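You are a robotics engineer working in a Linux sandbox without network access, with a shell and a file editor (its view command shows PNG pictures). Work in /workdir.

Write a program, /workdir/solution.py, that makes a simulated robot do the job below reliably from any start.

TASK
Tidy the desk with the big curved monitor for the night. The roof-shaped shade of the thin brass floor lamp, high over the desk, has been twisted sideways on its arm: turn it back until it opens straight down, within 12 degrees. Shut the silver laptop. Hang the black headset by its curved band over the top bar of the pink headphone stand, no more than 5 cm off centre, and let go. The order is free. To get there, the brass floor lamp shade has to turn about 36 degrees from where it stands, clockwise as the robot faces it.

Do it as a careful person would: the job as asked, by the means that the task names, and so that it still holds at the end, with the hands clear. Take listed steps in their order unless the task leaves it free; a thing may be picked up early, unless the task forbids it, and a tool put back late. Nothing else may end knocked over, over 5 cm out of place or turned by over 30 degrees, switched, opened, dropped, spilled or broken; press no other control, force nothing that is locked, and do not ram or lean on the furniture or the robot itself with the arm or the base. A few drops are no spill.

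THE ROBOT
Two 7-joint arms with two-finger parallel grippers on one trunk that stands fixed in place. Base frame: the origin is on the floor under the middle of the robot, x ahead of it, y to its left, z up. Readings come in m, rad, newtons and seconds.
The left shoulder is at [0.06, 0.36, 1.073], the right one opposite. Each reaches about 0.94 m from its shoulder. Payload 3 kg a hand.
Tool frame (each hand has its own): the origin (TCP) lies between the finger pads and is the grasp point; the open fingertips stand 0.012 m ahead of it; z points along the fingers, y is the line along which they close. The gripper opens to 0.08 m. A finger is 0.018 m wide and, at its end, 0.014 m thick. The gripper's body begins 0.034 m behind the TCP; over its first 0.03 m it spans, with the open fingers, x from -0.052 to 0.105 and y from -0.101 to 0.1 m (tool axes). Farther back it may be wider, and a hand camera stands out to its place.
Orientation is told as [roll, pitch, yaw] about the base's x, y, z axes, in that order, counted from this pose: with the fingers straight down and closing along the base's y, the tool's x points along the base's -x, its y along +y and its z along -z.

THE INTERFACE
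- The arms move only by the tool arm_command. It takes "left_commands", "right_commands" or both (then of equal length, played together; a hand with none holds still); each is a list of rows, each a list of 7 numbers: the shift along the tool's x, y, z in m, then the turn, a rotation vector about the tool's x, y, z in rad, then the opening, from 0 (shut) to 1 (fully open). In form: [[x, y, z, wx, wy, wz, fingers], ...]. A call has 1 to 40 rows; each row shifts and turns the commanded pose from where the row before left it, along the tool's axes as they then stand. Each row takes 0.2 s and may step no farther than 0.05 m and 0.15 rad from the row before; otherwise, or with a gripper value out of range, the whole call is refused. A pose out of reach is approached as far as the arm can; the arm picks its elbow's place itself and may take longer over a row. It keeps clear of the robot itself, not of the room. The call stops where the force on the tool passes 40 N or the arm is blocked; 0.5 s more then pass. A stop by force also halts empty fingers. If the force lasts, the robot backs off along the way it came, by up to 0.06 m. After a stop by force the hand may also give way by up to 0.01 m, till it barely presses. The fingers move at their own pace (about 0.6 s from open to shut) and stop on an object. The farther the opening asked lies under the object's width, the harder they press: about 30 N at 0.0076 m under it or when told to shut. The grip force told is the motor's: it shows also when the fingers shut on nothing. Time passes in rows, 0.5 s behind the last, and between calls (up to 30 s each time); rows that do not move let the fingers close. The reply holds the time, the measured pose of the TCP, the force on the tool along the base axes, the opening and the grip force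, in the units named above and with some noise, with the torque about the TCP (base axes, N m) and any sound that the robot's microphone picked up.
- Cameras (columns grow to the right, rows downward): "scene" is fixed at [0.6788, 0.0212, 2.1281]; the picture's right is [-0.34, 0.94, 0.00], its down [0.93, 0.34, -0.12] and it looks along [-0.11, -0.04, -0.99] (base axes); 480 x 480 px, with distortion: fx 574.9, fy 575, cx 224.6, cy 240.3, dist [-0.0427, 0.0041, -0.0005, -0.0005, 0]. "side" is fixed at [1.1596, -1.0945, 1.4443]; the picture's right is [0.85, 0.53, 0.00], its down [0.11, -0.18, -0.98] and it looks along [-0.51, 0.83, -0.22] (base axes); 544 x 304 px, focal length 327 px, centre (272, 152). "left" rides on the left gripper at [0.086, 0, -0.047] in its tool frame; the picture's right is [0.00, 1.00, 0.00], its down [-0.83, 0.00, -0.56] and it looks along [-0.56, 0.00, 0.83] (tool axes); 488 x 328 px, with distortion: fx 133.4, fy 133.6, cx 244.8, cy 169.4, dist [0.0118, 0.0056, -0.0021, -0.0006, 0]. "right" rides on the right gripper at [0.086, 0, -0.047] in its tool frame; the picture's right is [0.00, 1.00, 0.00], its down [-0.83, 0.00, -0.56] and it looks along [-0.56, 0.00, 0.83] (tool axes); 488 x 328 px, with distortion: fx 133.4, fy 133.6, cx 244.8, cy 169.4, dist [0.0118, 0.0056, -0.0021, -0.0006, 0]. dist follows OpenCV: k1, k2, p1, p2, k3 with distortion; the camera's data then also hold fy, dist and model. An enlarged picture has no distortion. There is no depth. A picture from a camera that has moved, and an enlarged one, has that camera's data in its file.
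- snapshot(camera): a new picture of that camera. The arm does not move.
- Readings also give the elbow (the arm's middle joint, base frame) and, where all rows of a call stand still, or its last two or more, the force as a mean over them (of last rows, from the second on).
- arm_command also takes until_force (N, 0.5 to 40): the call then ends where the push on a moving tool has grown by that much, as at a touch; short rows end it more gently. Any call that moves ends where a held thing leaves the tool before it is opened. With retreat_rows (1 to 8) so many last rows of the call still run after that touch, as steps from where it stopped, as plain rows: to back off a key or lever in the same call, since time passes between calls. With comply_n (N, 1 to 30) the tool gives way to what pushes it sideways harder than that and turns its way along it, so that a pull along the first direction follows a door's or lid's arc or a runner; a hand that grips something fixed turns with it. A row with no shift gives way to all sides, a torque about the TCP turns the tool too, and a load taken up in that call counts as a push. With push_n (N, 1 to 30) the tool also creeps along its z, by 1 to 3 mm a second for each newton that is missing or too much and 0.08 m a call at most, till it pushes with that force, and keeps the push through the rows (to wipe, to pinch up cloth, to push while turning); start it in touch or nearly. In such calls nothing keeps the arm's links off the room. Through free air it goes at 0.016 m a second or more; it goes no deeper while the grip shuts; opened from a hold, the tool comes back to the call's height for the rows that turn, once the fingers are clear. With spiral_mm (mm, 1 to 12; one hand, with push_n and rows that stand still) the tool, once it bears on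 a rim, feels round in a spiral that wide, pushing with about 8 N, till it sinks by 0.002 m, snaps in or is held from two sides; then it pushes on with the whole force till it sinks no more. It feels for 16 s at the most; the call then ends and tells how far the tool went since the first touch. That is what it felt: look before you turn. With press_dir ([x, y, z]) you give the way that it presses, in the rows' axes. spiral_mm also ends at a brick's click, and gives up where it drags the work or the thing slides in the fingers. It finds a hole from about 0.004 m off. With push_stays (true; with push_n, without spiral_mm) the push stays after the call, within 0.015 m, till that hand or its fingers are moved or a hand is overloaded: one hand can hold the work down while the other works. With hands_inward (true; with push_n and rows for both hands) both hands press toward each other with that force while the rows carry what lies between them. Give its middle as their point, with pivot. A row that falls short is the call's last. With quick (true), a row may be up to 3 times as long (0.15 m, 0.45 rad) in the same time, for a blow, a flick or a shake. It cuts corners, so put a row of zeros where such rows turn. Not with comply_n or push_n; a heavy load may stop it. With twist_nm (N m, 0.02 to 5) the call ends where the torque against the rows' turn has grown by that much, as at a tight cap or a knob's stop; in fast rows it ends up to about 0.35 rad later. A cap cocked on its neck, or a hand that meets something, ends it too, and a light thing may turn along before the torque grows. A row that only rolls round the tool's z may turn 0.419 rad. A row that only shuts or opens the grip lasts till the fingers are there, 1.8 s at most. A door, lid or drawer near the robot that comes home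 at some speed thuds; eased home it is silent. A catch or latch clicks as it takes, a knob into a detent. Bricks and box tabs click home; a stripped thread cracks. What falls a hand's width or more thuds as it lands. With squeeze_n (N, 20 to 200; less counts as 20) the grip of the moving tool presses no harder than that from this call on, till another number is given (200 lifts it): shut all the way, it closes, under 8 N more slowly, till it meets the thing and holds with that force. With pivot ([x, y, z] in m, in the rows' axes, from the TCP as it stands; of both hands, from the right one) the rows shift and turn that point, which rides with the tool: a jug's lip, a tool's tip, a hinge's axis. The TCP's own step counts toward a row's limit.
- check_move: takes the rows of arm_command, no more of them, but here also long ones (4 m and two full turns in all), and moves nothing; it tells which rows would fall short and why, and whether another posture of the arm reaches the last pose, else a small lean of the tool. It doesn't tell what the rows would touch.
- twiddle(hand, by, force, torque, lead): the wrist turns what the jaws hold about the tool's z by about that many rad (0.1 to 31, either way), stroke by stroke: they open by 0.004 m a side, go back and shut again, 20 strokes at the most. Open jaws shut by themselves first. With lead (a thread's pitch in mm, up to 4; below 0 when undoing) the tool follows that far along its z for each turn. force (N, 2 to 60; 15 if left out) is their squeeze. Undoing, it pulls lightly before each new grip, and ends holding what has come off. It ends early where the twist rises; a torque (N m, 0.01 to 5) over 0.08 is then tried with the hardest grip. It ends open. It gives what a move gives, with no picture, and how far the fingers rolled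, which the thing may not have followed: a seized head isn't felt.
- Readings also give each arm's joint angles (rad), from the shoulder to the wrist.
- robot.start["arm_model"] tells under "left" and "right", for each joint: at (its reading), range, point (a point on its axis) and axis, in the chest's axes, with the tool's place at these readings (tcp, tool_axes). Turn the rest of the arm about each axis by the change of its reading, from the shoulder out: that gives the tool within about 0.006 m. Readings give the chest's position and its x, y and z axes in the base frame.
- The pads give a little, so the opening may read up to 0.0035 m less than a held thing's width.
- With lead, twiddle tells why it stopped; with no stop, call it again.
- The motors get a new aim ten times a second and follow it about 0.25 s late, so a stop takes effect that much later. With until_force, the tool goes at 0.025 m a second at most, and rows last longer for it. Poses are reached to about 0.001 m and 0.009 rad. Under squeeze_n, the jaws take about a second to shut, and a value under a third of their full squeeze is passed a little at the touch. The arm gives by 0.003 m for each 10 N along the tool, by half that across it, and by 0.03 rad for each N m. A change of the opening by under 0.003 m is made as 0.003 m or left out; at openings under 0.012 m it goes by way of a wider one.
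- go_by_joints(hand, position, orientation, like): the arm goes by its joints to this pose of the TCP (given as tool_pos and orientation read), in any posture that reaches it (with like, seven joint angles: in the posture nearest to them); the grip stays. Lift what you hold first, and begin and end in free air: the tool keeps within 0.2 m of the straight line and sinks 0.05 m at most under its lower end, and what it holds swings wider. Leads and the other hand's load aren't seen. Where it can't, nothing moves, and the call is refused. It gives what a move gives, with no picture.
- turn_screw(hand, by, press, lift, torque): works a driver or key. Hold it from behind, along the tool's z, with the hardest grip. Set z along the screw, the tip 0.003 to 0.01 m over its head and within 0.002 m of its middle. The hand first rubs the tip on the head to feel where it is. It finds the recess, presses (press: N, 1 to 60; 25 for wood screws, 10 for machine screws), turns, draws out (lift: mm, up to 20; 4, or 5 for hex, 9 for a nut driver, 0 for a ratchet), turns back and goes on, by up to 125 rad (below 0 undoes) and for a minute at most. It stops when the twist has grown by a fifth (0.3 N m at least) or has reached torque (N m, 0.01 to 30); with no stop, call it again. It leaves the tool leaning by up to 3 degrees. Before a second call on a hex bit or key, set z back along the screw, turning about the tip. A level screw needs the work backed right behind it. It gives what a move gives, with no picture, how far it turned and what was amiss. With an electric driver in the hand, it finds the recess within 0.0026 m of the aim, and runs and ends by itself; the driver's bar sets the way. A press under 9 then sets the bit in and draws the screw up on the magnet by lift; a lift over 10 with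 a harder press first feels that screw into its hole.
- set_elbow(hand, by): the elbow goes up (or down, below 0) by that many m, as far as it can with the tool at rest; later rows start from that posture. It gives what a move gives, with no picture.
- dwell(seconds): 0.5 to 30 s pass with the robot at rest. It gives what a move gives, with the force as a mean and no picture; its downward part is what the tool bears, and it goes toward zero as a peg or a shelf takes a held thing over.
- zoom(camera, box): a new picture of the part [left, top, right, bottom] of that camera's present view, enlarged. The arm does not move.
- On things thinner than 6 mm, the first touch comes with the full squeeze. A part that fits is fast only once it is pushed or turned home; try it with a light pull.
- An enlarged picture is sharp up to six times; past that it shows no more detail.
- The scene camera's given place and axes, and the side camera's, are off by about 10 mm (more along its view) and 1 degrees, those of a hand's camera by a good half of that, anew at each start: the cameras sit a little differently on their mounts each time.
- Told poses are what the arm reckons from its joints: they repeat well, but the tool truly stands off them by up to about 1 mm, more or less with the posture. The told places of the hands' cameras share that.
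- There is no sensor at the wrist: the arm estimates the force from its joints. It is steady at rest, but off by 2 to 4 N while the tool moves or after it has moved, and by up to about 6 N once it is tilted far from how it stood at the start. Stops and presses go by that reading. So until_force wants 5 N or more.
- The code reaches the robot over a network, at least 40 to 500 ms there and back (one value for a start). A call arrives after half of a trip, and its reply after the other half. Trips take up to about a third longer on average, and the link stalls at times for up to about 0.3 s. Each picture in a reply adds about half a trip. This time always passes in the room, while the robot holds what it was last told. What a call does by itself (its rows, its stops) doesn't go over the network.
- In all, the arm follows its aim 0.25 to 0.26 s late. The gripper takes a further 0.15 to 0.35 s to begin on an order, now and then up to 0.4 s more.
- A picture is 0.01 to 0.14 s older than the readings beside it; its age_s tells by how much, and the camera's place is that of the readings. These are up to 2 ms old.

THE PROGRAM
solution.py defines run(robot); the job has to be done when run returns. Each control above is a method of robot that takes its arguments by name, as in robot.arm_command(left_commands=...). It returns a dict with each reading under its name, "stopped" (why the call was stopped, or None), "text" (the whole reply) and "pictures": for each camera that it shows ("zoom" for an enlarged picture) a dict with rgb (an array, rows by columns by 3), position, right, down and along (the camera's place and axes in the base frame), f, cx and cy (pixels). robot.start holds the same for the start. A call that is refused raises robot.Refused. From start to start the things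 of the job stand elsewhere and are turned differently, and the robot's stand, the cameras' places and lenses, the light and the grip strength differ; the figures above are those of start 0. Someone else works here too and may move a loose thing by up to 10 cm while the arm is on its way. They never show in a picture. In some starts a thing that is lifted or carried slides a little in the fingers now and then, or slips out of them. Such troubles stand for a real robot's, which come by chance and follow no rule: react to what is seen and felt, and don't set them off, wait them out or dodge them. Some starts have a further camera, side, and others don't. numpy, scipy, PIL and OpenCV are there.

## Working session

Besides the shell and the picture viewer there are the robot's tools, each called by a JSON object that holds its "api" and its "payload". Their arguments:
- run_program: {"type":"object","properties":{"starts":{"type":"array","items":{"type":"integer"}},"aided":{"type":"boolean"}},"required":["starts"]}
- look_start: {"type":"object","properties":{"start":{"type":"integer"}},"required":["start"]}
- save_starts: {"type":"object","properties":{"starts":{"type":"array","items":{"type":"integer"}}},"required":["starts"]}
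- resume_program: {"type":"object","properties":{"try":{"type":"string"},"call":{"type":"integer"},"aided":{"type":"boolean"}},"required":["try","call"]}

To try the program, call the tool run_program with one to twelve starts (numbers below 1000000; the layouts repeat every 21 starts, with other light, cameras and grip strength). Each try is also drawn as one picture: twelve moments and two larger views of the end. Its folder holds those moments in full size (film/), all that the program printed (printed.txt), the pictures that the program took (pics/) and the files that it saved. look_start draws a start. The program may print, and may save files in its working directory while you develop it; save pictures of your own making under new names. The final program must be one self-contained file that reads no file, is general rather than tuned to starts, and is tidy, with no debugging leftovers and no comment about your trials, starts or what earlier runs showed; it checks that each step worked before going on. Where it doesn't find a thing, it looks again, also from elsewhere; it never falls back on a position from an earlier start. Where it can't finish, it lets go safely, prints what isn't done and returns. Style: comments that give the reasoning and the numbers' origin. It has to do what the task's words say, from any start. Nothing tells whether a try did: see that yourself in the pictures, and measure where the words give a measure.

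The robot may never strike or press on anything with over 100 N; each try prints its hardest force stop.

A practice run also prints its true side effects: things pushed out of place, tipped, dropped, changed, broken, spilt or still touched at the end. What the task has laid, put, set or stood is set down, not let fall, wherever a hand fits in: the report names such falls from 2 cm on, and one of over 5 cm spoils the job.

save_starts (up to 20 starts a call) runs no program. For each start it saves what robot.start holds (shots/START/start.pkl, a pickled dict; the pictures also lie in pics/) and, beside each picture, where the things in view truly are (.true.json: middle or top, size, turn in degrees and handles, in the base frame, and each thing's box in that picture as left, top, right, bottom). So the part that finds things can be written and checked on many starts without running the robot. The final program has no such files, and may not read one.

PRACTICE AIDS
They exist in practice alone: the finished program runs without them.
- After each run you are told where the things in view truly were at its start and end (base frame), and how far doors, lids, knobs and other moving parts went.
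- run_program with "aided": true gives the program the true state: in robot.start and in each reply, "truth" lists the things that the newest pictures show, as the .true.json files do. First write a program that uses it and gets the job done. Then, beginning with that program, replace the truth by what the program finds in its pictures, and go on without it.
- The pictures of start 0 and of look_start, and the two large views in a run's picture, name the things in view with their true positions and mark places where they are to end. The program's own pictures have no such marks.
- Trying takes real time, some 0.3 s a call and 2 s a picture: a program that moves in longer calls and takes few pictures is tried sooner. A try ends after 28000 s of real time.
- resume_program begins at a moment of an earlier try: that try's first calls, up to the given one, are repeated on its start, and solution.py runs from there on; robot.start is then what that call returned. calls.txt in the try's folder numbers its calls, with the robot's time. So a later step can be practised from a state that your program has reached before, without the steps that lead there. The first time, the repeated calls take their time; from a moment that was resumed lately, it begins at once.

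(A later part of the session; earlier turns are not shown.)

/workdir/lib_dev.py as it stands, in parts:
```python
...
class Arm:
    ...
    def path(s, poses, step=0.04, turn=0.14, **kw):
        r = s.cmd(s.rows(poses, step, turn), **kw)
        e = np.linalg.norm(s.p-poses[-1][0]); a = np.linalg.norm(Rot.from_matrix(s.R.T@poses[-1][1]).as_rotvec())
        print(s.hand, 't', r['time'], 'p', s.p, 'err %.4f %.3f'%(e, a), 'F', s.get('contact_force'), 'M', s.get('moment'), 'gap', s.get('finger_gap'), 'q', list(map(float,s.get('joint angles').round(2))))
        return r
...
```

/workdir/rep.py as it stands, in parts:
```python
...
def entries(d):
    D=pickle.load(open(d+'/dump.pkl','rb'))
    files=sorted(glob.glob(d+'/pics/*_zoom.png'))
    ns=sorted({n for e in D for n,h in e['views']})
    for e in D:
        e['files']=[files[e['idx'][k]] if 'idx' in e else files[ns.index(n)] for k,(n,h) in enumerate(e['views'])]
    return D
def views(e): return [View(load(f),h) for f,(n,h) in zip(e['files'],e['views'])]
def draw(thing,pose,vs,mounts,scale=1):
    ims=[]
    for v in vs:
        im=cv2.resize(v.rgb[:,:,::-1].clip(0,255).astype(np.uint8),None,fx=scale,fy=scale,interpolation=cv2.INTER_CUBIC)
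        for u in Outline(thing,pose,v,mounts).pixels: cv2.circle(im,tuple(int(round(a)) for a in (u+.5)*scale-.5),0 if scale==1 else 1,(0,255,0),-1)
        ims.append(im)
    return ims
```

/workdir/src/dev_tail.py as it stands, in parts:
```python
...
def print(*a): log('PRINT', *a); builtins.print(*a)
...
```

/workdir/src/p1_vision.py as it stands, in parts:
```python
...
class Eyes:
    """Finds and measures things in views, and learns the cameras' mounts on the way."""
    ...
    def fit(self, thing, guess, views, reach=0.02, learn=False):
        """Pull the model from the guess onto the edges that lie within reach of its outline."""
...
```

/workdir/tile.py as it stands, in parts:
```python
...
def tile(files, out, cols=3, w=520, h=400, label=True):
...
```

```bash
cd /workdir && sed -n 330,440p src/p3_job.py; cat src/dev_tail.py; cat lg.sh; cat rep.py; ls; ls runs
```

```text
    SHUT = rad(1.5)     # the fit gives the angle to half a degree

    def __init__(self, rig):
        self.rig, self.arm = rig, rig.right
        self.laptop = None  # kept between tries, as a half shut lid is hard to find from afar

    def do(self):
        if self.laptop is None or self.laptop[LID] > self.TIPPED + rad(18):
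            self.laptop = self.rig.locate(self.KINDS, DESK_SPACE, self.arm, self.SIGHTS)
        if self.laptop[LID] > self.TIPPED + rad(18):
            self.tip_lid()
        laptop, self.laptop = self.laptop, None
        if laptop[LID] > self.SHUT:
            self.press_lid(laptop)
        self.laptop = self.rig.measure(COVER, laptop, self.arm, self.COVER_SIGHTS)
        if self.laptop[LID] > self.SHUT:
            raise Trouble(f'the lid is still {np.degrees(self.laptop[LID]):.0f} degrees open')

    def lid_angle(self, laptop):
        """The angle at which the fingertips stand over the hinge."""
        x, _, z, _ = np.linalg.inv(frame_of(laptop)) @ self.arm.tool @ [0, 0, 0.012, 1]
        return np.arctan2(z, -x)

    def tip_lid(self):
        """Take the lid by the middle of its top edge and swing it forward."""
        arm, laptop = self.arm, self.laptop

        def on_lid(lid, radius, lead):
            # The pads give enough for the hand to lead the lid, which spares the arm's reach.
            return (frame_of(laptop) @ spin(pitch=lid) @ shift(-radius, 0, COVER_HEIGHT / 2)
                    @ spin(pitch=-lead - np.pi / 2) @ tool_frame(0, 0, 0, yaw=rad(90)))

        arm.opening = 0.04
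        above = on_lid(laptop[LID], 0.26, rad(14))      # the lid is 0.222 m long
        arm.go(shift(-0.06, 0, 0.06) @ above, above)
        try:
            laptop = self.laptop = self.rig.confirm(LAPTOP, [laptop], [arm])
            arm.go(on_lid(laptop[LID], 0.212, rad(8)), step=0.015, until_force=12)
            arm.grip(0)
            if not 0.003 < arm.gap < 0.012:     # the lid reads 0.007
                raise Trouble('the fingers missed the lid')
            # Bearing down along the lid keeps the laptop from sliding or rearing up.
            arm.play([[0] * 6] * 3, push_n=20)
            arm.move(*[on_lid(lid, 0.212, rad(8) * (lid / self.TIPPED - 1))
                       for lid in np.linspace(laptop[LID], self.TIPPED, 53)[1:]], push_n=20)
            laptop[LID] = self.lid_angle(laptop)
        finally:
            arm.let_go(back=0.05)
        if laptop[LID] > self.TIPPED + rad(18):
            raise Trouble('the lid did not come along')

    def press_lid(self, laptop):
        """Push the lid home from above with the shut fingertips."""
        arm, start = self.arm, laptop[LID]

        def on_cover(lid, gap=0.0):
            # The fingers are 0.012 m long and about as thick; they touch 0.02 to 0.03 m from the edge.
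            tip = frame_of(laptop) @ spin(pitch=lid) @ [-0.19 - 0.016 * lid, 0, COVER_HEIGHT + gap, 1]
            return tool_frame(*tip[:3] + 0.012 * (turn(yaw=laptop[YAW])[:, 0] * np.sin(lid) + UP),
                              yaw=laptop[YAW] + np.pi / 2)

        arm.opening = 0
        arm.go(shift(z=0.04) @ on_cover(start, 0.03), on_cover(start, 0.015))
        try:
            if start > rad(5):
                arm.go(*[on_cover(lid) for lid in np.linspace(start, rad(4), 17)], exact=False)
            # At 5 mm a second it comes home without a thud; the touch ends the move.
            arm.move(on_cover(0, -0.012), step=0.001, until_force=18)
            laptop[LID] = max(0.0, self.lid_angle(laptop) - COVER_HEIGHT / 0.19)
        finally:
            arm.move(shift(z=0.12) @ arm.tool)
            arm.opening = FULL_GAP


# ------------------------------------------------------------------- the job

TRIES = 5


def attempt(name, step, rig):
    """Do a step and rest the arms. Each try begins by looking, so it takes things as they are."""
    for _ in range(TRIES):
        try:
            step()
            rig.rest()
            return True
        except Trouble as trouble:
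            print(f'{name}: {trouble}')
    return False


def run(robot):
    rig = Rig(robot)
    lamp, headset, laptop = LampJob(rig), HeadsetJob(rig), LaptopJob(rig)
    attempt('Looking for the lamp', lamp.spot, rig)
    # The headset stands where the hand that shuts the laptop needs room, so it goes first.
    # The lamp goes last, when the things on the desk have shown how the cameras sit.
    jobs = {'Hanging the headset': headset, 'Shutting the laptop': laptop, 'Levelling the shade': lamp}
    undone = [name for name, job in jobs.items() if not attempt(name, job.do, rig)]
    if headset.hung is not None and not attempt('Checking the headset', headset.do, rig):
        undone.append('Hanging the headset')
    attempt('Resting the arms', rig.rest, rig)
    print('Not done: ' + '; '.join(undone) if undone else 'Done.')


# ======================= DEV ONLY: logging against the truth =======================
import pickle, builtins, time as _time, traceback
np.set_printoptions(precision=4, suppress=True, linewidth=220)
_log = open('log.txt', 'w'); _T = {}; _dump = []; _R = {}
def log(*a): builtins.print(*a, file=_log, flush=True)
def print(*a): log('PRINT', *a); builtins.print(*a)
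def true_pose(name):
    if name == 'lamp shade' and 'brass floor lamp shade' in _T:
        t = _T['brass floor lamp shade']; return pose_of(*(np.array(t['pivot']) - [0.196, 0, 0]), rad(t['now']))
    if name == 'headphone stand' and name in _T:
        t = _T[name]; return pose_of(*t['centre'][:2], t['foot_top_z'][0] + 0.001, 0, 0, rad(t['yaw'] + 90)) + pose_of(0.0024)
    if name == 'headset' and name in _T:
        t = _T[name]; return pose_of(*t['centre'][:2], t['centre'][2] - 0.051, rad(t['tilt']), 0, rad(t['yaw'] + 90))
    if 'laptop' in name and 'silver laptop lid' in _T:
        t = _T['silver laptop lid']; return pose_of(*t['pivot'], 0, 0, -np.arctan2(t['axis'][0], t['axis'][1]), rad(t['now']))
def err(name, pose):
    t = true_pose(name)
    if t is None: return pose.round(3).tolist()
    e = pose - t
    if name == 'headset':
        e[:3] = (frame_of(pose) @ [0, 0, 0.051, 1])[:3] - _T[name]['centre']; e[YAW] = wrap(e[YAW], -np.pi / 2, np.pi); e[ROLL] = pose[ROLL]
    return (e * [1000, 1000, 1000, 57.3, 57.3, 57.3, 57.3]).round(1).tolist(), ('tilt', _T[name]['tilt']) if name == 'headset' else ''
class Spy:
    def __init__(s, robot):
        s._r = robot; s.start = robot.start; s.Refused = robot.Refused; s.n = 0; s.note(robot.start)
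        if 'left' not in s.start.get('pictures', {}) or 'left_tool_pos' not in s.start:
            s.start = dict(robot.dwell(seconds=0.5)); s.note(s.start)
            s.start['pictures'] = {h: robot.snapshot(camera=h)['pictures'][h] for h in HANDS}
    def note(s, r):
        for t in r.get('truth', []):
            old = _T.get(t['name'])
            if old and np.linalg.norm(np.array(old['centre']) - t['centre']) > 0.0025 and t['name'] in ('headset','headphone stand','silver laptop','desk calendar'): log('    truth', t['name'], old['centre'], '->', t['centre'], t.get('yaw'), t.get('tilt'))
            _T[t['name']] = t
    def __getattr__(s, k):
        f = getattr(s._r, k)
        def call(**kw):
            r = f(**kw); s.n += 1; s.note(r)
            if k in ('arm_command', 'go_by_joints'):
                h = 'left' if 'left_commands' in kw or kw.get('hand') == 'left' else 'right'
                log('  #%d' % s.n, h[0].upper(), len(kw.get(h + '_commands', [])), {a: b for a, b in kw.items() if 'commands' not in a}, 't', r['time'], r[h + '_tool_pos'], np.degrees(r[h + '_orientation']).round().tolist(), 'F', r[h + '_contact_force'], 'gap', r[h + '_finger_gap'], 'q', np.round(r[h + '_joint angles'], 1).tolist(), 'E', np.round(r[h + '_elbow'], 2).tolist(), (r['stopped'] or '')[:90], [l[:150] for l in r['text'].split('\n') if 'sound' in l.lower() or 'heard' in l.lower() or 'short' in l.lower()] or '')
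            return r
        return call
_fit, _search, _go, _vinit, _run = Eyes.fit, Eyes.search, Arm.go, View.__init__, run
def tname(thing): return [k for k, v in globals().items() if v is thing and k.isupper()][0]
def vinit(self, picture, hand): _vinit(self, picture, hand); self.hand = hand; self.n = _R['spy'].n
_U = [1000, 1000, 1000, 57.3, 57.3, 57.3, 57.3]
def fit(self, thing, guess, views, reach=0.02, learn=False):
    m = (self.mounts.copy(), self.doubt.copy()); f = _fit(self, thing, guess, views, reach, learn)
    if not _R.get('in'):
        log('FIT', tname(thing), [v.n for v in views], f.support.round(2), 'err', *err(thing.name, f.pose), 'moved', ((f.pose - guess) * _U).round(1).tolist(), *(['mounts', (self.mounts * 1000).round(1).tolist()] if learn else []))
        _dump.append(dict(kind='fit', name=thing.name, T=tname(thing), guess=guess.copy(), views=[(v.n, v.hand) for v in views], reach=reach, learn=learn, mounts=m, pose=f.pose.copy(), support=f.support, truth=true_pose(thing.name)))
    return f
def search(self, thing, guesses, views, offsets=np.zeros((1, 3))):
    _R['in'] = 1; t = _time.process_time(); m = (self.mounts.copy(), self.doubt.copy()); f = _search(self, thing, guesses, views, offsets); _R['in'] = 0
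    log('SEARCH' if len(offsets) > 1 else 'CONFIRM', tname(thing), [v.n for v in views], f.support.round(2), 'err', *err(thing.name, f.pose), 'pose', (f.pose * _U).round(1).tolist(), '%.1fs' % (_time.process_time() - t))
    _dump.append(dict(kind='search' if len(offsets) > 1 else 'confirm', name=thing.name, T=tname(thing), guesses=guesses, offsets=offsets, views=[(v.n, v.hand) for v in views], mounts=m, pose=f.pose.copy(), support=f.support, truth=true_pose(thing.name)))
    return f
def go(self, *goals, **kw):
    try: _go(self, *goals, **kw)
    finally:
        d, a = apart(self.tool, goals[-1])
        if d > 0.003 or a > 0.02: log('    SHORT %.4f %.3f' % (d, a))
Eyes.fit, Eyes.search, Arm.go, View.__init__ = fit, search, go, vinit
def run(robot):
    _R['spy'] = Spy(robot)
    try: _run(_R['spy'])
    except Exception: log(traceback.format_exc()); raise
    finally: pickle.dump(_dump, open('dump.pkl', 'wb'))
#!/bin/bash
# compact log view
sed -E 's/ q \[[^]]*\] E \[[^]]*\]//; s/\.0\b//g; s/, / /g; s/stopped in row ([0-9]+) \((left|right) hand\): the force on the tool changed.*/TOUCH r\1/' $1/log.txt | cut -c1-${2:-200}
"""offline replay helpers"""
import sys,time,pickle,cv2,glob,re,numpy as np
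exec(open('/workdir/src/p1_vision.py').read()+open('/workdir/src/p2_arm.py').read()+open('/workdir/src/p3_job.py').read())
from off import load
from tile import tile
np.set_printoptions(precision=4,suppress=True,linewidth=220)
THINGS={'lamp shade':SHADE,'headphone stand':STAND,'headset':HEADSET,'laptop':LAPTOP}
U=np.array([1000,1000,1000,57.3,57.3,57.3,57.3])
def entries(d):
    D=pickle.load(open(d+'/dump.pkl','rb'))
    files=sorted(glob.glob(d+'/pics/*_zoom.png'))
    ns=sorted({n for e in D for n,h in e['views']})
    for e in D:
        e['files']=[files[e['idx'][k]] if 'idx' in e else files[ns.index(n)] for k,(n,h) in enumerate(e['views'])]
    return D
def views(e): return [View(load(f),h) for f,(n,h) in zip(e['files'],e['views'])]
def draw(thing,pose,vs,mounts,scale=1):
    ims=[]
    for v in vs:
        im=cv2.resize(v.rgb[:,:,::-1].clip(0,255).astype(np.uint8),None,fx=scale,fy=scale,interpolation=cv2.INTER_CUBIC)
        for u in Outline(thing,pose,v,mounts).pixels: cv2.circle(im,tuple(int(round(a)) for a in (u+.5)*scale-.5),0 if scale==1 else 1,(0,255,0),-1)
        ims.append(im)
    return ims
__pycache__
e1.py
e2.py
e3.py
e4.py
e5.py
e6.py
e7.py
e8.py
evid.py
fitdev.py
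lg.sh
lib_dev.py
m1.pkl
m1.py
m2.py
m3.pkl
m3.py
mk.sh
off.py
pics
r1.py
rep.py
runs
shots
solution.py
src
src_v1
start0
t1.py
tile.py
v1.py
v2.py
view
002_start0
003_start0
004_start0
005_start0
006_start0
006_start1
006_start2
006_start3
006_start4
006_start5
006_start6
006_start7
007_start10
007_start11
007_start12
007_start13
007_start2
007_start4
007_start8
007_start9
008_start3
009_start20
009_start21
009_start22
009_start23
009_start24
009_start25
009_start26
009_start27
009_start28
009_start29
009_start30
009_start31
010_start21
011_start20
011_start3
012_start20
013_start20
014_start20
014_start21
```

```bash
cd /workdir && ./lg.sh runs/014_start21 220 | grep -v '^  #' | head -70
```

```text
SEARCH SHADE [5 6] [0.58 0.53] err [2.2 -4.8 -2.6 4.3 -0 2 0]  pose [608.2 55.2 1307.4 -31.7 -0 2 0] 1.6s
SEARCH STAND [11 12] [0.83 0.66] err [-2.9 -4.4 0.4 0 0 3.3 0]  pose [527.5 215.6 721.4 0 0 3.3 0] 1.1s
FIT STAND [14 16 18] [0.96 0.91 0.92] err [-0.3 0.7 0.7 0.2 -0.1 0.6 0]  moved [2.6 5.2 0.3 0.2 -0.1 -2.8 0] mounts [6.5 6.7 -1.1 3.4 -4.4 -2.7 0 0 0 0 0 0]
SEARCH HEADSET [22 23] [0.63 0.96] err [2.5 3.3 -0.4 -0.3 -0.1 -0.1 0] ('tilt' 0) pose [419.8 51.3 761.6 -0.3 -0.1 80.9 0] 2.5s
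FIT HEADSET [25 27] [0.97 0.91] err [0.7 0.1 -0.8 -0.1 -0.1 0.1 0] ('tilt' 0) moved [-2 -3.2 -0.4 0.2 -0 0.1 0] mounts [7.1 6.8 -1.5 3.6 -7 -1.5 0 0 0 0 0 0]
CONFIRM HEADSET [29] [0.89] err [-0.1 -0.3 -1.1 0.1 0 -0 0] ('tilt' 0) pose [417 47.7 760.9 0.1 0 -99.1 0] 0.0s
CONFIRM HEADSET [31] [0.82] err [-0.2 0.4 -1.3 0.1 0.1 0.1 0] ('tilt' 0) pose [417 48.4 760.7 0.1 0.1 -98.9 0] 0.0s
CONFIRM LOOSE_HEADSET [34] [0.75] err [-0.3 0.5 -2.5 0.2 -0.5 -0.2 0] ('tilt' 0) pose [415.8 48.1 759.5 0.2 -0.5 -99.2 0] 0.1s
    truth headset [0.416 0.048 0.813] -> [0.433 0.045 0.827] -9 10
CONFIRM LOOSE_HEADSET [36] [0.77] err [-1 1.6 -2.1 -9.8 -0.4 0.2 0] ('tilt' 10) pose [423.4 47.6 774.7 -9.8 -0.4 -98.8 0] 0.1s
    truth headset [0.433 0.045 0.827] -> [0.525 0.13 0.778] 46 68
    SHORT 0.0337 0.531
    truth headset [0.525 0.13 0.778] -> [0.527 0.132 0.777] 46 70
PRINT Hanging the headset: the left hand was stopped: stopped in row 16 (left hand): the held thing left the tool; the commanded pose is now the measured one
SEARCH STAND [43 44] [0.58 0.5 ] err [-1.7 -3.5 0.3 0.1 0.1 -26.7 0]  pose [529.7 217.5 721.3 0.1 0.1 -24.7 0] 1.1s
FIT STAND [46 48 50] [0.9  0.95 0.87] err [0.1 0.6 0.7 0.1 -0.2 0.1 0]  moved [1.8 4.1 0.4 0 -0.3 26.8 0] mounts [7.2 6.8 -0.7 3.4 -7.4 -1.4 0 0 0 0 0 0]
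SEARCH HEADSET [54 55] [0.41 0.53] err [-32.3 -32.6 35.9 -2.6 -0.1 0.1 0] ('tilt' 70) pose [496.2 101.1 762 -2.6 -0.1 136.1 0] 2.7s
SEARCH LOOSE_HEADSET [54 55] [0.71 0.93] err [3.3 3.2 -5.1 70.3 0.1 0.1 0] ('tilt' 70) pose [497.1 100.6 754.6 70.3 0.1 136.1 0] 18.9s
FIT LOOSE_HEADSET [57 59] [0.6  0.49] err [2.6 1.1 -8.2 77.6 0 0.1 0] ('tilt' 70) moved [-2 -3.4 3.2 7.4 -0.1 -0.1 0] mounts [7.2 6.8 -0.7 3.4 -7.4 -1.4 0 0 0 0 0 0]
CONFIRM HEADSET [61] [0.48] err [0.8 -0.5 -6.8 -75.8 -0.3 0.3 0] ('tilt' 70) pose [493.7 95.7 757.7 -75.8 -0.3 -43.7 0] 0.0s
PRINT Hanging the headset: the headset is no longer where it was
SEARCH STAND [67 68] [0.7  0.52] err [-0.5 -4.8 0.2 0.2 0.1 -34 0]  pose [530.9 216.2 721.2 0.2 0.1 -32 0] 1.1s
FIT STAND [70 72 74] [0.93 0.94 0.82] err [-0.3 0.6 0.5 0.1 -0.2 0.2 0]  moved [0.2 5.4 0.3 -0.1 -0.3 34.2 0] mounts [7.4 6.6 -0.3 3.5 -8.2 -0.9 0 0 0 0 0 0]
SEARCH HEADSET [78 79] [0.44 0.51] err [-33.8 -34.6 35.8 -3.7 -0.1 0.3 0] ('tilt' 70) pose [495.5 99.8 761.9 -3.7 -0.1 136.4 0] 2.4s
SEARCH LOOSE_HEADSET [78 79] [0.7  0.95] err [4.4 1.9 -8.2 70.4 -0 0 0] ('tilt' 70) pose [498.1 99.3 751.6 70.4 -0 136 0] 17.7s
FIT LOOSE_HEADSET [81 83] [0.61 0.49] err [2.6 0.8 -8.6 77.9 0.1 -0 0] ('tilt' 70) moved [-3.1 -2.3 6.2 7.6 0.1 -0.1 0] mounts [7.4 6.6 -0.3 3.5 -8.2 -0.9 0 0 0 0 0 0]
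CONFIRM HEADSET [85] [0.51] err [1.5 -0.2 -7.9 -76.7 -0.1 -0.1 0] ('tilt' 70) pose [494 96.2 757.3 -76.7 -0.1 -44.1 0] 0.0s
CONFIRM HEADSET [87] [0.49] err [1.8 -0.6 -7 -75.3 -0.1 -0.1 0] ('tilt' 70) pose [494.5 96 757.1 -75.3 -0.1 -44.1 0] 0.0s
PRINT Hanging the headset: the headset is no longer where it was
SEARCH STAND [93 94] [0.65 0.54] err [-1.5 5 0.2 -0.1 -0.1 5.4 0]  pose [529.9 226 721.2 -0.1 -0.1 7.4 0] 1.2s
FIT STAND [96 98 100] [0.92 0.91 0.84] err [-0.1 0.3 0.3 0.1 -0.2 -0 0]  moved [1.4 -4.7 0 0.2 -0.1 -5.4 0] mounts [7.4 6.6 0.2 4.1 -9.3 -0.6 0 0 0 0 0 0]
SEARCH HEADSET [104 105] [0.44 0.5 ] err [-35.3 -34.3 35.8 -4 -0.1 -0 0] ('tilt' 70) pose [494.1 100.3 761.9 -4 -0.1 136 0] 2.7s
SEARCH LOOSE_HEADSET [104 105] [0.7  0.92] err [2.6 2.6 -6.3 70.2 0.1 0.1 0] ('tilt' 70) pose [496.3 100.1 753.3 70.2 0.1 136.1 0] 19.7s
FIT LOOSE_HEADSET [107 109] [0.62 0.48] err [2.5 0.6 -9.3 78 0.1 -0 0] ('tilt' 70) moved [-1.5 -3.3 3.7 7.8 -0.1 -0.1 0] mounts [7.4 6.6 0.2 4.1 -9.3 -0.6 0 0 0 0 0 0]
CONFIRM HEADSET [111] [0.75] err [0.4 -1.8 -2.4 -70.5 -0 -0.3 0] ('tilt' 70) pose [493.9 95.8 757.6 -70.5 -0 -44.3 0] 0.1s
CONFIRM HEADSET [113] [0.72] err [-0.1 -0.9 -2.1 -70.3 0 -0.3 0] ('tilt' 70) pose [493.4 96.7 757.8 -70.3 0 -44.3 0] 0.1s
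    truth headset [0.527 0.132 0.777] -> [0.496 0.124 0.84] 31 26
    truth headphone stand [0.529 0.221 0.812] -> [0.505 0.221 0.811] -82 0
CONFIRM LOOSE_HEADSET [117] [0.74] err [-1.8 -0.9 -2.4 -24.5 -7.6 3.6 0] ('tilt' 26) pose [481.3 106 791.6 -24.5 -7.6 -55.4 0] 0.3s
    truth headset [0.497 0.124 0.84] -> [0.5 0.118 0.84] 34 24
    truth headset [0.5 0.118 0.84] -> [0.501 0.119 0.806] 34 24
CONFIRM LOOSE_HEADSET [121] [0.77] err [-1.1 -1.1 -1.6 -23.6 0.4 0.2 0] ('tilt' 23) pose [480.8 105.7 757.7 -23.6 0.4 -55.8 0] 0.0s
    truth headset [0.499 0.118 0.806] -> [0.466 0.096 0.813] 34 2
CONFIRM LOOSE_HEADSET [123] [0.71] err [-0.4 -0.9 -3.5 2.3 0.5 0.4 0] ('tilt' 2) pose [467.1 96.6 758.5 2.3 0.5 -55.6 0] 0.1s
CONFIRM LOOSE_HEADSET [126] [0.7] err [-0.5 -1.7 -3.5 2.6 0.9 0.6 0] ('tilt' 2) pose [466.9 96.2 758.5 2.6 0.9 -55.4 0] 0.2s
    truth headset [0.466 0.096 0.813] -> [0.481 0.107 0.828] 34 8
CONFIRM LOOSE_HEADSET [128] [0.68] err [-0.7 -2.7 -1.8 -8.9 2.3 0.3 0] ('tilt' 8) pose [472.7 101.6 775.8 -8.9 2.3 -55.7 0] 0.2s
    truth headset [0.481 0.107 0.828] -> [0.482 0.084 0.829] 34 8
    truth headset [0.482 0.084 0.829] -> [0.504 0.082 0.847] 92 2
CONFIRM LOOSE_HEADSET [132 133] [0.81 0.89] err [-0.5 -1.5 -3 0.4 -2.3 0.3 0] ('tilt' 2) pose [505.6 80.9 793.1 0.4 -2.3 1.3 0] 0.3s
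CONFIRM STAND [134 135] [0.22 0.15] err [20.5 -3.8 0.3 0.1 -0.2 -17.5 0]  pose [527.9 217.2 721.3 0.1 -0.2 -9.5 0] 0.1s
SEARCH STAND [136 137] [0.87 0.74] err [-2 -1.7 -0.7 0.4 0.4 -0.6 0]  pose [505.4 219.3 720.3 0.4 0.4 7.4 0] 0.3s
CONFIRM STAND [138 139] [0.99 0.8 ] err [-2.3 -0.5 -1.7 0.1 1 0.3 0]  pose [505.1 220.5 719.3 0.1 1 8.3 0] 0.1s
    truth headset [0.504 0.082 0.847] -> [0.496 0.079 0.845] 98 0
CONFIRM LOOSE_HEADSET [142 143] [0.76 0.89] err [0 -1.5 -2.6 0 0.3 0.4 0] ('tilt' 0) pose [495.8 77.5 791.4 0 0.3 8.4 0] 0.3s
CONFIRM STAND [144 145] [0.98 0.82] err [-2.6 -0.5 -2.2 -0 1.2 0.4 0]  pose [504.8 220.5 718.8 -0 1.2 8.4 0] 0.1s
    truth headset [0.496 0.079 0.845] -> [0.516 0.183 0.844] 99 0
CONFIRM LOOSE_HEADSET [147 148] [0.8  0.91] err [-0.9 -2.6 -2.7 -0.2 -0.1 -0.5 0] ('tilt' 0) pose [515.2 181.3 790.3 -0.2 -0.1 8.5 0] 0.3s
CONFIRM STAND [149 150] [0.84 0.82] err [-2.2 -0.8 -2.4 0.1 1.1 0.5 0]  pose [505.2 220.2 718.6 0.1 1.1 8.5 0] 0.1s
    truth headset [0.516 0.183 0.844] -> [0.513 0.223 0.844] 99 0
CONFIRM LOOSE_HEADSET [152 153] [0.78 0.91] err [-0.4 -1.5 -1.4 -0.1 0.1 -0.2 0] ('tilt' 0) pose [512.5 221.4 791.6 -0.1 0.1 8.8 0] 0.3s
    truth headset [0.513 0.223 0.844] -> [0.514 0.223 0.835] 98 0
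    truth headset [0.514 0.223 0.835] -> [0.515 0.224 0.827] 99 0
FIT LOOSE_HEADSET [161 163] [0.8  0.88] err [-1.1 -0.8 -2.8 0.1 -2.2 -0.1 0] ('tilt' 2) moved [2.1 -0.2 -0.9 -0.1 -2 0.4 0] mounts [6.7 6.3 0.1 4.2 -9.8 -0.8 0 0 0 0 0 0]
SEARCH LAPTOP [167 168] [0.7 1. ] err [3.9 -0.6 -0.6 0 0 0.3 0.3]  pose [762.9 -228.6 735.4 0 0 -27.8 104.4] 5.1s
FIT LAPTOP [170 172 174] [0.88 0.96 0.95] err [1.4 -1.2 -0.9 -0 -0 1.1 -0.1]  moved [-2.5 -0.6 -0.3 -0 -0 0.8 -0.4] mounts [6.7 6.3 0.1 4.2 -9.8 -0.8 -3.4 -4.8 4.4 3.2 7.6 -10.6]
CONFIRM LAPTOP [176] [0.85] err [4.1 -1.1 -0.7 -0 -0 1.1 0.8]  pose [763.1 -229.1 735.3 -0 -0 -27 105] 0.0s
FIT COVER [189 191] [0.92 0.79] err [-0.1 0.9 -1.7 -0 -0 1.3 0.2]  moved [-4.2 2 -1 -0 0 0.2 0.1] mounts [6.7 6.3 0.1 4.2 -9.8 -0.8 -4 -4.4 3.5 3.8 8.8 -11.4]
SEARCH SHADE [195 196] [0.44 0.57] err [-0.9 2.5 -5.5 2.6 -0.1 1.1 0]  pose [605.1 62.5 1304.5 -33.4 -0.1 1.1 0] 1.6s
FIT SHADE [200 202 204] [0.57 0.8  0.59] err [1.4 -2.6 -0.7 -0.8 -0.1 0.2 0]  moved [2.3 -5.1 4.9 -3.4 -0 -0.9 0] mounts [6.1 6.7 0.2 4 -12.7 1.8 -4 -4.4 3.5 3.8 8.8 -11.4]
```

```bash
cd /workdir && cat > v3.py <<'E'
from rep import *
d=sys.argv[1]; D=entries(d); ims=[]
for k in map(int,sys.argv[2:]):
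    e=D[k]; vs=views(e); print(k,e['kind'],e['T'],e['support'])
    ims+=draw(globals()[e['T']],e['pose'],vs,e['mounts'][0])
cv2.imwrite('view/v3.png',tile(ims,3) if False else np.vstack([np.hstack([cv2.copyMakeBorder(cv2.resize(i,None,fx=480/max(i.shape[:2]),fy=480/max(i.shape[:2])),0,480,0,480,0)[:480,:480] for i in (ims+[np.zeros((9,9,3),np.uint8)]*3)[r:r+3]]) for r in range(0,len(ims),3)]))
E
python3 - <<'E'
import sys; sys.path.insert(0,'/workdir')
from rep import *
for k,e in enumerate(entries('/workdir/runs/014_start21')): print(k,e['kind'],e['T'],[n for n,h in e['views']],e['support'].round(2))
E
cat tile.py off.py
```

```text
0 search SHADE [5, 6] [0.58 0.53]
1 search STAND [11, 12] [0.83 0.66]
2 fit STAND [14, 16, 18] [0.96 0.91 0.92]
3 search HEADSET [22, 23] [0.63 0.96]
4 fit HEADSET [25, 27] [0.97 0.91]
5 confirm HEADSET [29] [0.89]
6 confirm HEADSET [31] [0.82]
7 confirm LOOSE_HEADSET [34] [0.75]
8 confirm LOOSE_HEADSET [36] [0.77]
9 search STAND [43, 44] [0.58 0.5 ]
10 fit STAND [46, 48, 50] [0.9  0.95 0.87]
11 search HEADSET [54, 55] [0.41 0.53]
12 search LOOSE_HEADSET [54, 55] [0.71 0.93]
13 fit LOOSE_HEADSET [57, 59] [0.6  0.49]
14 confirm HEADSET [61] [0.48]
15 search STAND [67, 68] [0.7  0.52]
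16 fit STAND [70, 72, 74] [0.93 0.94 0.82]
17 search HEADSET [78, 79] [0.44 0.51]
18 search LOOSE_HEADSET [78, 79] [0.7  0.95]
19 fit LOOSE_HEADSET [81, 83] [0.61 0.49]
20 confirm HEADSET [85] [0.51]
21 confirm HEADSET [87] [0.49]
22 search STAND [93, 94] [0.65 0.54]
23 fit STAND [96, 98, 100] [0.92 0.91 0.84]
24 search HEADSET [104, 105] [0.44 0.5 ]
25 search LOOSE_HEADSET [104, 105] [0.7  0.92]
26 fit LOOSE_HEADSET [107, 109] [0.62 0.48]
27 confirm HEADSET [111] [0.75]
28 confirm HEADSET [113] [0.72]
29 confirm LOOSE_HEADSET [117] [0.74]
30 confirm LOOSE_HEADSET [121] [0.77]
31 confirm LOOSE_HEADSET [123] [0.71]
32 confirm LOOSE_HEADSET [126] [0.7]
33 confirm LOOSE_HEADSET [128] [0.68]
34 confirm LOOSE_HEADSET [132, 133] [0.81 0.89]
35 confirm STAND [134, 135] [0.22 0.15]
36 search STAND [136, 137] [0.87 0.74]
37 confirm STAND [138, 139] [0.99 0.8 ]
38 confirm LOOSE_HEADSET [142, 143] [0.76 0.89]
39 confirm STAND [144, 145] [0.98 0.82]
40 confirm LOOSE_HEADSET [147, 148] [0.8  0.91]
41 confirm STAND [149, 150] [0.84 0.82]
42 confirm LOOSE_HEADSET [152, 153] [0.78 0.91]
43 fit LOOSE_HEADSET [161, 163] [0.8  0.88]
44 search LAPTOP [167, 168] [0.7 1. ]
45 fit LAPTOP [170, 172, 174] [0.88 0.96 0.95]
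46 confirm LAPTOP [176] [0.85]
47 fit COVER [189, 191] [0.92 0.79]
48 search SHADE [195, 196] [0.44 0.57]
49 fit SHADE [200, 202, 204] [0.57 0.8  0.59]
50 fit SHADE [212, 214, 216] [0.94 0.8  0.83]
51 fit STAND [219, 221] [0.67 0.74]
52 fit LOOSE_HEADSET [223, 225] [0.81 0.89]
import sys, cv2, numpy as np
def tile(files, out, cols=3, w=520, h=400, label=True):
    ims=[]
    for f in files:
        im = cv2.imread(f) if isinstance(f,str) else f
        s=min(w/im.shape[1], h/im.shape[0])
        im=cv2.resize(im,None,fx=s,fy=s,interpolation=cv2.INTER_CUBIC if s>1 else cv2.INTER_AREA)
        c=np.zeros((h,w,3),np.uint8); c[:min(h,im.shape[0]),:min(w,im.shape[1])]=im[:h,:w]
        if label and isinstance(f,str): cv2.putText(c,f.replace('runs/','').replace('/pics',''),(3,14),0,0.45,(0,255,255),1)
        ims.append(c)
    while len(ims)%cols: ims.append(np.zeros_like(ims[0]))
    cv2.imwrite(out,np.vstack([np.hstack(ims[i:i+cols]) for i in range(0,len(ims),cols)]))
if __name__=='__main__':
    out=sys.argv[1]; cols=int(sys.argv[2]); w=int(sys.argv[3]); h=int(sys.argv[4])
    tile(sys.argv[5:],out,cols,w,h)
import numpy as np, cv2, json, glob, os
from scipy.spatial.transform import Rotation as Rot
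from scipy.optimize import least_squares
def load(f):
    j=json.load(open(f.replace('.png','.json')))
    p={k:(np.array(v) if isinstance(v,list) else v) for k,v in j.items()}
    p['rgb']=cv2.imread(f)[:,:,::-1].copy(); p['file']=f
    return p
def frame(p, d=np.zeros(6)):
    R=np.array([p['right'],p['down'],p['along']]).T
    U,_,Vt=np.linalg.svd(R); R=U@Vt
    return p['position']+R@d[:3], R@Rot.from_rotvec(d[3:]).as_matrix()
def Kmat(p): return np.array([[p['f'],0,p['cx']],[0,p.get('fy',p['f']),p['cy']],[0,0,1.]])
def norm_pts(p,uv,off=0.0):
    uv=np.array(uv,float).reshape(-1,1,2)+off
    x=cv2.undistortPointsIter(uv,Kmat(p),p.get('dist',np.zeros(5)),None,None,(3,30,1e-9)).reshape(-1,2)
    x=np.c_[x,np.ones(len(x))]
    return x/np.linalg.norm(x,axis=1,keepdims=True)
def proj(p,P,d=np.zeros(6),off=0.0):
    c,R=frame(p,d); q=(np.atleast_2d(P)-c)@R
    return cv2.projectPoints(q.astype(float),np.zeros(3),np.zeros(3),Kmat(p),p.get('dist',np.zeros(5)))[0].reshape(-1,2)-off
def triang(obs,off=0.0):
    A=np.zeros((3,3));b=np.zeros(3)
    for p,uv,d in obs:
        c,R=frame(p,d); r=R@norm_pts(p,[uv],off)[0]; M=np.eye(3)-np.outer(r,r); A+=M;b+=M@c
    X=np.linalg.solve(A,b)
    return X,[float(np.round(np.linalg.norm(proj(p,X,d,off)[0]-uv),1)) for p,uv,d in obs]
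def handeye(pics,off=0.0,verbose=True):
    sift=cv2.SIFT_create(contrastThreshold=0.015)
    F=[]
    for p in pics:
        g=cv2.cvtColor(p['rgb'],cv2.COLOR_RGB2GRAY)
        g=cv2.createCLAHE(2.0,(4,4)).apply(g)
        k,dsc=sift.detectAndCompute(g,None)
        uv=np.array([x.pt for x in k])-0.25
        F.append((norm_pts(p,uv,off),dsc))
    M=[]
    bf=cv2.BFMatcher()
    for i in range(len(pics)):
        for j in range(i):
            if np.linalg.norm(pics[i]['position']-pics[j]['position'])<0.03: continue
            m=[a for a,b in bf.knnMatch(F[i][1],F[j][1],k=2) if a.distance<0.75*b.distance]
            if len(m)<5: continue
            M.append((i,j,F[i][0][[a.queryIdx for a in m]],F[j][0][[a.trainIdx for a in m]]))
    def res(d):
        fr=[frame(p,d) for p in pics]; out=[]
        for i,j,a,b in M:
            ra,rb=a@fr[i][1].T,b@fr[j][1].T; t=fr[j][0]-fr[i][0]; t/=np.linalg.norm(t)
            na,nb=np.cross(t,ra),np.cross(t,rb)
            out.append((na*rb).sum(1)/np.sqrt((na**2).sum(1)+(nb**2).sum(1)+1e-4))
        return np.concatenate(out)
    d=np.zeros(6)
    for s in (0.02,0.005,0.002,0.001):
        keep=np.abs(res(d))<4*s
        r=least_squares(lambda d:res(d)[keep]/s,d,loss='cauchy',x_scale=0.01); d=r.x
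    cov=np.linalg.inv(r.jac.T@r.jac)
    if verbose: print('n',keep.sum(),len(keep),'d',np.round(d*1000,2),'sd',np.round(np.sqrt(np.diag(cov))*1000,2),'med',np.median(np.abs(res(d)[keep]))*1000)
    return d
```

```bash
cd /workdir && cat > v3.py <<'E'
from rep import *
d=sys.argv[1]; D=entries(d); ims=[]
for k in map(int,sys.argv[2:]):
    e=D[k]; vs=views(e); print(k,e['kind'],e['T'],e['support'])
    m=e['mounts'][0]
    if e.get('learn') and k+1<len(D): m=D[k+1]['mounts'][0]
    ims+=draw(globals()[e['T']],e['pose'],vs,m)
tile(ims,'view/v3.png',3,520,400)
E
python3 v3.py runs/014_start21 13 49 48 14 0
```

```text
13 fit LOOSE_HEADSET [0.6032 0.4907]
49 fit SHADE [0.5746 0.8009 0.5871]
48 search SHADE [0.4426 0.5714]
14 confirm HEADSET [0.4832]
0 search SHADE [0.5806 0.5273]
```

View /workdir/view/v3.png

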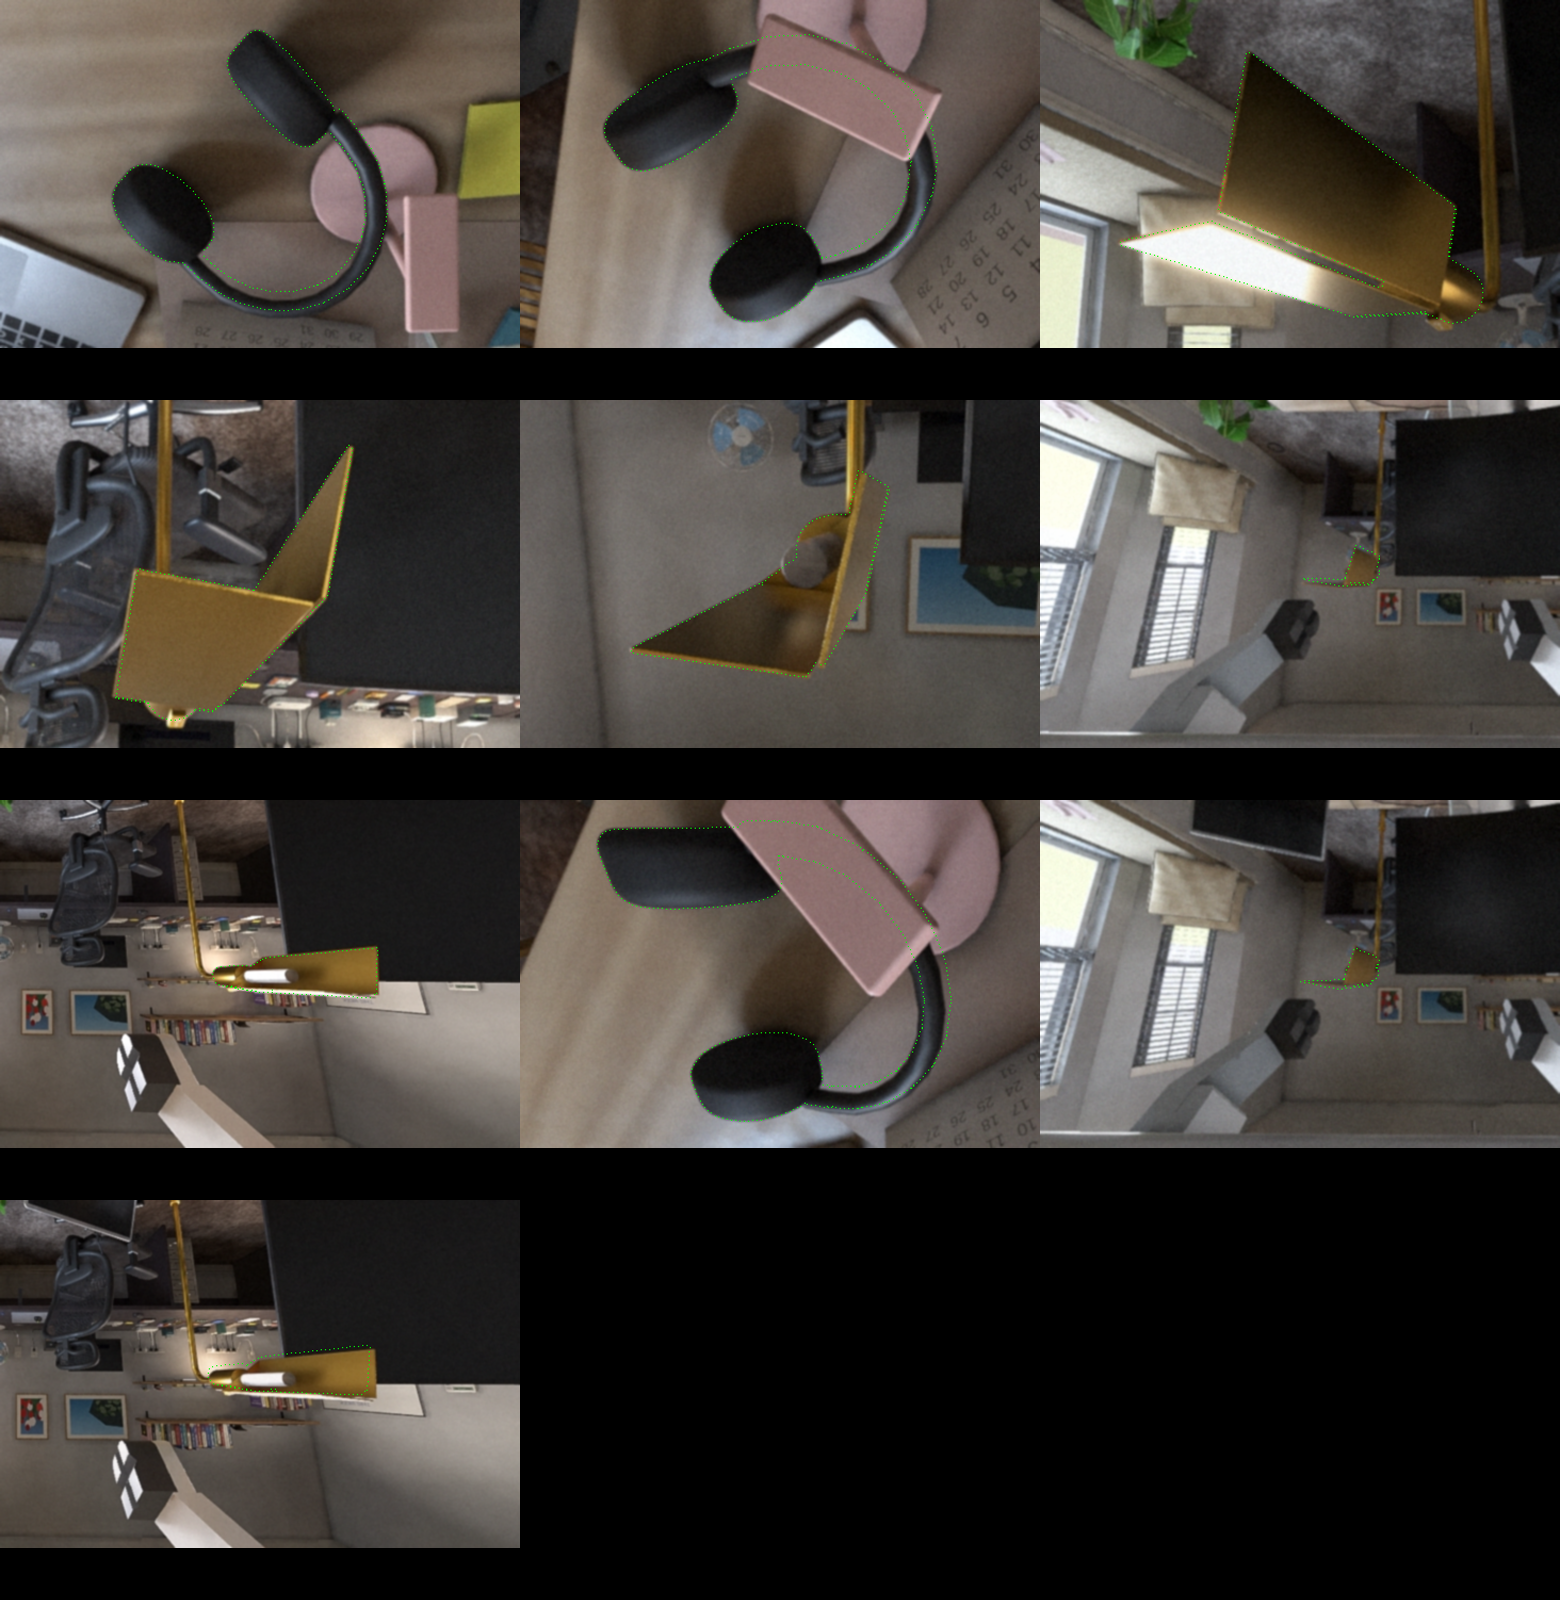

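```bash
cd /workdir && ./lg.sh runs/014_start21 200 | awk '/CONFIRM HEADSET \[111\]/,/CONFIRM LOOSE_HEADSET \[128\]/' ; cat > t2.py <<'E'
from rep import *
D=entries('runs/014_start21')
for k in (13,19,26,2,4,45,49):
    e=D[k]; vs=views(e); T=globals()[e['T']]
    for reach in (0.02,0.012,0.008,0.005):
        E=Eyes(); E.mounts,E.doubt=e['mounts']
        t=time.time(); f=E.fit(T,e['guess'],vs,reach)
        print(k,e['T'],reach,f.support.round(2),(f.pose*U).round(1),'%.2fs'%(time.time()-t))
E
python3 t2.py
```

```text
CONFIRM HEADSET [111] [0.75] err [0.4 -1.8 -2.4 -70.5 -0 -0.3 0] ('tilt' 70) pose [493.9 95.8 757.6 -70.5 -0 -44.3 0] 0.1s
  #112 L 3 {} t 188.7 [0.6018 0.1563 0.9279] [-0 -0 -72] F [-1 -1.3 -1] gap 0.036  
CONFIRM HEADSET [113] [0.72] err [-0.1 -0.9 -2.1 -70.3 0 -0.3 0] ('tilt' 70) pose [493.4 96.7 757.8 -70.3 0 -44.3 0] 0.1s
  #114 L 34 {'until_force': 8} t 196.2 [0.6013 0.1576 0.7989] [-0 0 -72] F [-1.2 -0.6 0] gap 0.036  
  #115 L 1 {'squeeze_n': 20} t 197.8 [0.6014 0.1575 0.7989] [-0 0 -72] F [-1.4 -0.7 -0.2] gap 0.0167  
    truth headset [0.527 0.132 0.777] -> [0.496 0.124 0.84] 31 26
    truth headphone stand [0.529 0.221 0.812] -> [0.505 0.221 0.811] -82 0
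  #116 L 13 {} t 200.9 [0.5363 0.121 0.9045] [0 0 -72] F [-0.8 -0.5 -4.1] gap 0.0158  
CONFIRM LOOSE_HEADSET [117] [0.74] err [-1.8 -0.9 -2.4 -24.5 -7.6 3.6 0] ('tilt' 26) pose [481.3 106 791.6 -24.5 -7.6 -55.4 0] 0.3s
    truth headset [0.497 0.124 0.84] -> [0.5 0.118 0.84] 34 24
  #118 L 4 {} t 202.8 [0.5444 0.1083 0.9013] [-2 7 -72] F [-0.1 0.9 -3.1] gap 0.0158  
    truth headset [0.5 0.118 0.84] -> [0.501 0.119 0.806] 34 24
  #119 L 18 {'until_force': 6} t 207 [0.5454 0.1092 0.8671] [-2 8 -72] F [-1.8 -1.1 -2.5] gap 0.0158  
  #120 L 1 {} t 208.1 [0.5454 0.1092 0.867] [-2 8 -72] F [-1.2 -0.3 -1.4] gap 0.022  
CONFIRM LOOSE_HEADSET [121] [0.77] err [-1.1 -1.1 -1.6 -23.6 0.4 0.2 0] ('tilt' 23) pose [480.8 105.7 757.7 -23.6 0.4 -55.8 0] 0.0s
    truth headset [0.499 0.118 0.806] -> [0.466 0.096 0.813] 34 2
  #122 L 20 {} t 212.8 [0.4818 0.0722 0.8851] [-0 -0 -56] F [-1.1 -1.1 -1.8] gap 0.022  
CONFIRM LOOSE_HEADSET [123] [0.71] err [-0.4 -0.9 -3.5 2.3 0.5 0.4 0] ('tilt' 2) pose [467.1 96.6 758.5 2.3 0.5 -55.6 0] 0.1s
  #124 L 1 {} t 213.8 [0.48 0.0702 0.885] [0 0 -55] F [1 -0.7 -2.6] gap 0.022  
  #125 L 1 {'squeeze_n': 200} t 214.9 [0.4797 0.0699 0.885] [0 0 -55] F [1.1 -0.3 -2.2] gap 0.0161  
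CONFIRM LOOSE_HEADSET [126] [0.7] err [-0.5 -1.7 -3.5 2.6 0.9 0.6 0] ('tilt' 2) pose [466.9 96.2 758.5 2.6 0.9 -55.4 0] 0.2s
    truth headset [0.466 0.096 0.813] -> [0.481 0.107 0.828] 34 8
  #127 L 7 {} t 217.2 [0.5061 0.0886 0.8999] [-10 0 -55] F [-1.9 0.2 -5] gap 0.0161  
CONFIRM LOOSE_HEADSET [128] [0.68] err [-0.7 -2.7 -1.8 -8.9 2.3 0.3 0] ('tilt' 8) pose [472.7 101.6 775.8 -8.9 2.3 -55.7 0] 0.2s
13 LOOSE_HEADSET 0.02 [0.6  0.49] [495.   97.2 757.9  77.6   0.  136.1   0. ] 0.10s
13 LOOSE_HEADSET 0.012 [0.79 0.56] [495.4  97.5 758.6  69.8   0.2 136.    0. ] 0.08s
13 LOOSE_HEADSET 0.008 [0.79 0.56] [495.4  97.5 758.6  69.7   0.2 136.    0. ] 0.06s
13 LOOSE_HEADSET 0.005 [0.79 0.56] [495.4  97.5 758.6  69.8   0.2 136.    0. ] 0.05s
19 LOOSE_HEADSET 0.02 [0.61 0.49] [495.   97.  757.8  77.9   0.1 136.    0. ] 0.10s
19 LOOSE_HEADSET 0.012 [0.59 0.49] [495.   97.1 757.8  76.2   0.  136.    0. ] 0.09s
19 LOOSE_HEADSET 0.008 [0.79 0.57] [495.3  97.2 758.4  69.8   0.2 135.9   0. ] 0.06s
19 LOOSE_HEADSET 0.005 [0.79 0.57] [495.3  97.2 758.4  69.8   0.2 135.9   0. ] 0.05s
26 LOOSE_HEADSET 0.02 [0.62 0.48] [494.8  96.7 757.1  78.    0.1 136.    0. ] 0.10s
26 LOOSE_HEADSET 0.012 [0.61 0.48] [494.8  96.8 757.   77.7   0.  135.9   0. ] 0.08s
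26 LOOSE_HEADSET 0.008 [0.81 0.56] [495.1  96.9 757.7  69.8   0.2 135.9   0. ] 0.06s
26 LOOSE_HEADSET 0.005 [0.8  0.56] [495.1  96.9 757.7  69.8   0.1 135.9   0. ] 0.05s
2 STAND 0.02 [0.96 0.91 0.92] [530.1 220.7 721.7   0.2  -0.1   0.6   0. ] 0.09s
2 STAND 0.012 [0.96 0.91 0.92] [530.1 220.7 721.7   0.2  -0.1   0.6   0. ] 0.08s
2 STAND 0.008 [0.96 0.91 0.92] [530.1 220.7 721.7   0.2  -0.1   0.5   0. ] 0.06s
2 STAND 0.005 [0.96 0.91 0.92] [530.1 220.7 721.7   0.2  -0.1   0.5   0. ] 0.05s
4 HEADSET 0.02 [0.97 0.91] [417.8  48.2 761.2  -0.1  -0.1  81.1   0. ] 0.10s
4 HEADSET 0.012 [0.97 0.91] [417.8  48.2 761.2  -0.1  -0.1  81.1   0. ] 0.09s
4 HEADSET 0.008 [0.97 0.91] [417.8  48.2 761.2  -0.1  -0.1  81.1   0. ] 0.06s
4 HEADSET 0.005 [0.97 0.91] [417.8  48.2 761.2  -0.1  -0.1  81.1   0. ] 0.05s
45 LAPTOP 0.02 [0.88 0.96 0.95] [ 760.4 -229.2  735.1   -0.    -0.   -27.   104. ] 0.10s
45 LAPTOP 0.012 [0.88 0.96 0.95] [ 760.4 -229.2  735.1   -0.    -0.   -27.   104. ] 0.09s
45 LAPTOP 0.008 [0.88 0.96 0.95] [ 760.4 -229.2  735.1   -0.    -0.   -27.   104. ] 0.07s
45 LAPTOP 0.005 [0.88 0.96 0.96] [ 760.4 -229.2  735.1   -0.    -0.   -27.   104. ] 0.05s
49 SHADE 0.02 [0.57 0.8  0.59] [ 607.4   57.4 1309.3  -36.8   -0.1    0.2    0. ] 0.09s
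49 SHADE 0.012 [0.58 0.8  0.59] [ 607.4   57.4 1309.3  -36.8   -0.1    0.2    0. ] 0.08s
49 SHADE 0.008 [0.58 0.81 0.59] [ 607.4   57.5 1309.4  -36.7   -0.1    0.2    0. ] 0.06s
49 SHADE 0.005 [0.58 0.8  0.58] [ 607.2   57.7 1309.5  -36.6   -0.1    0.1    0. ] 0.05s
```

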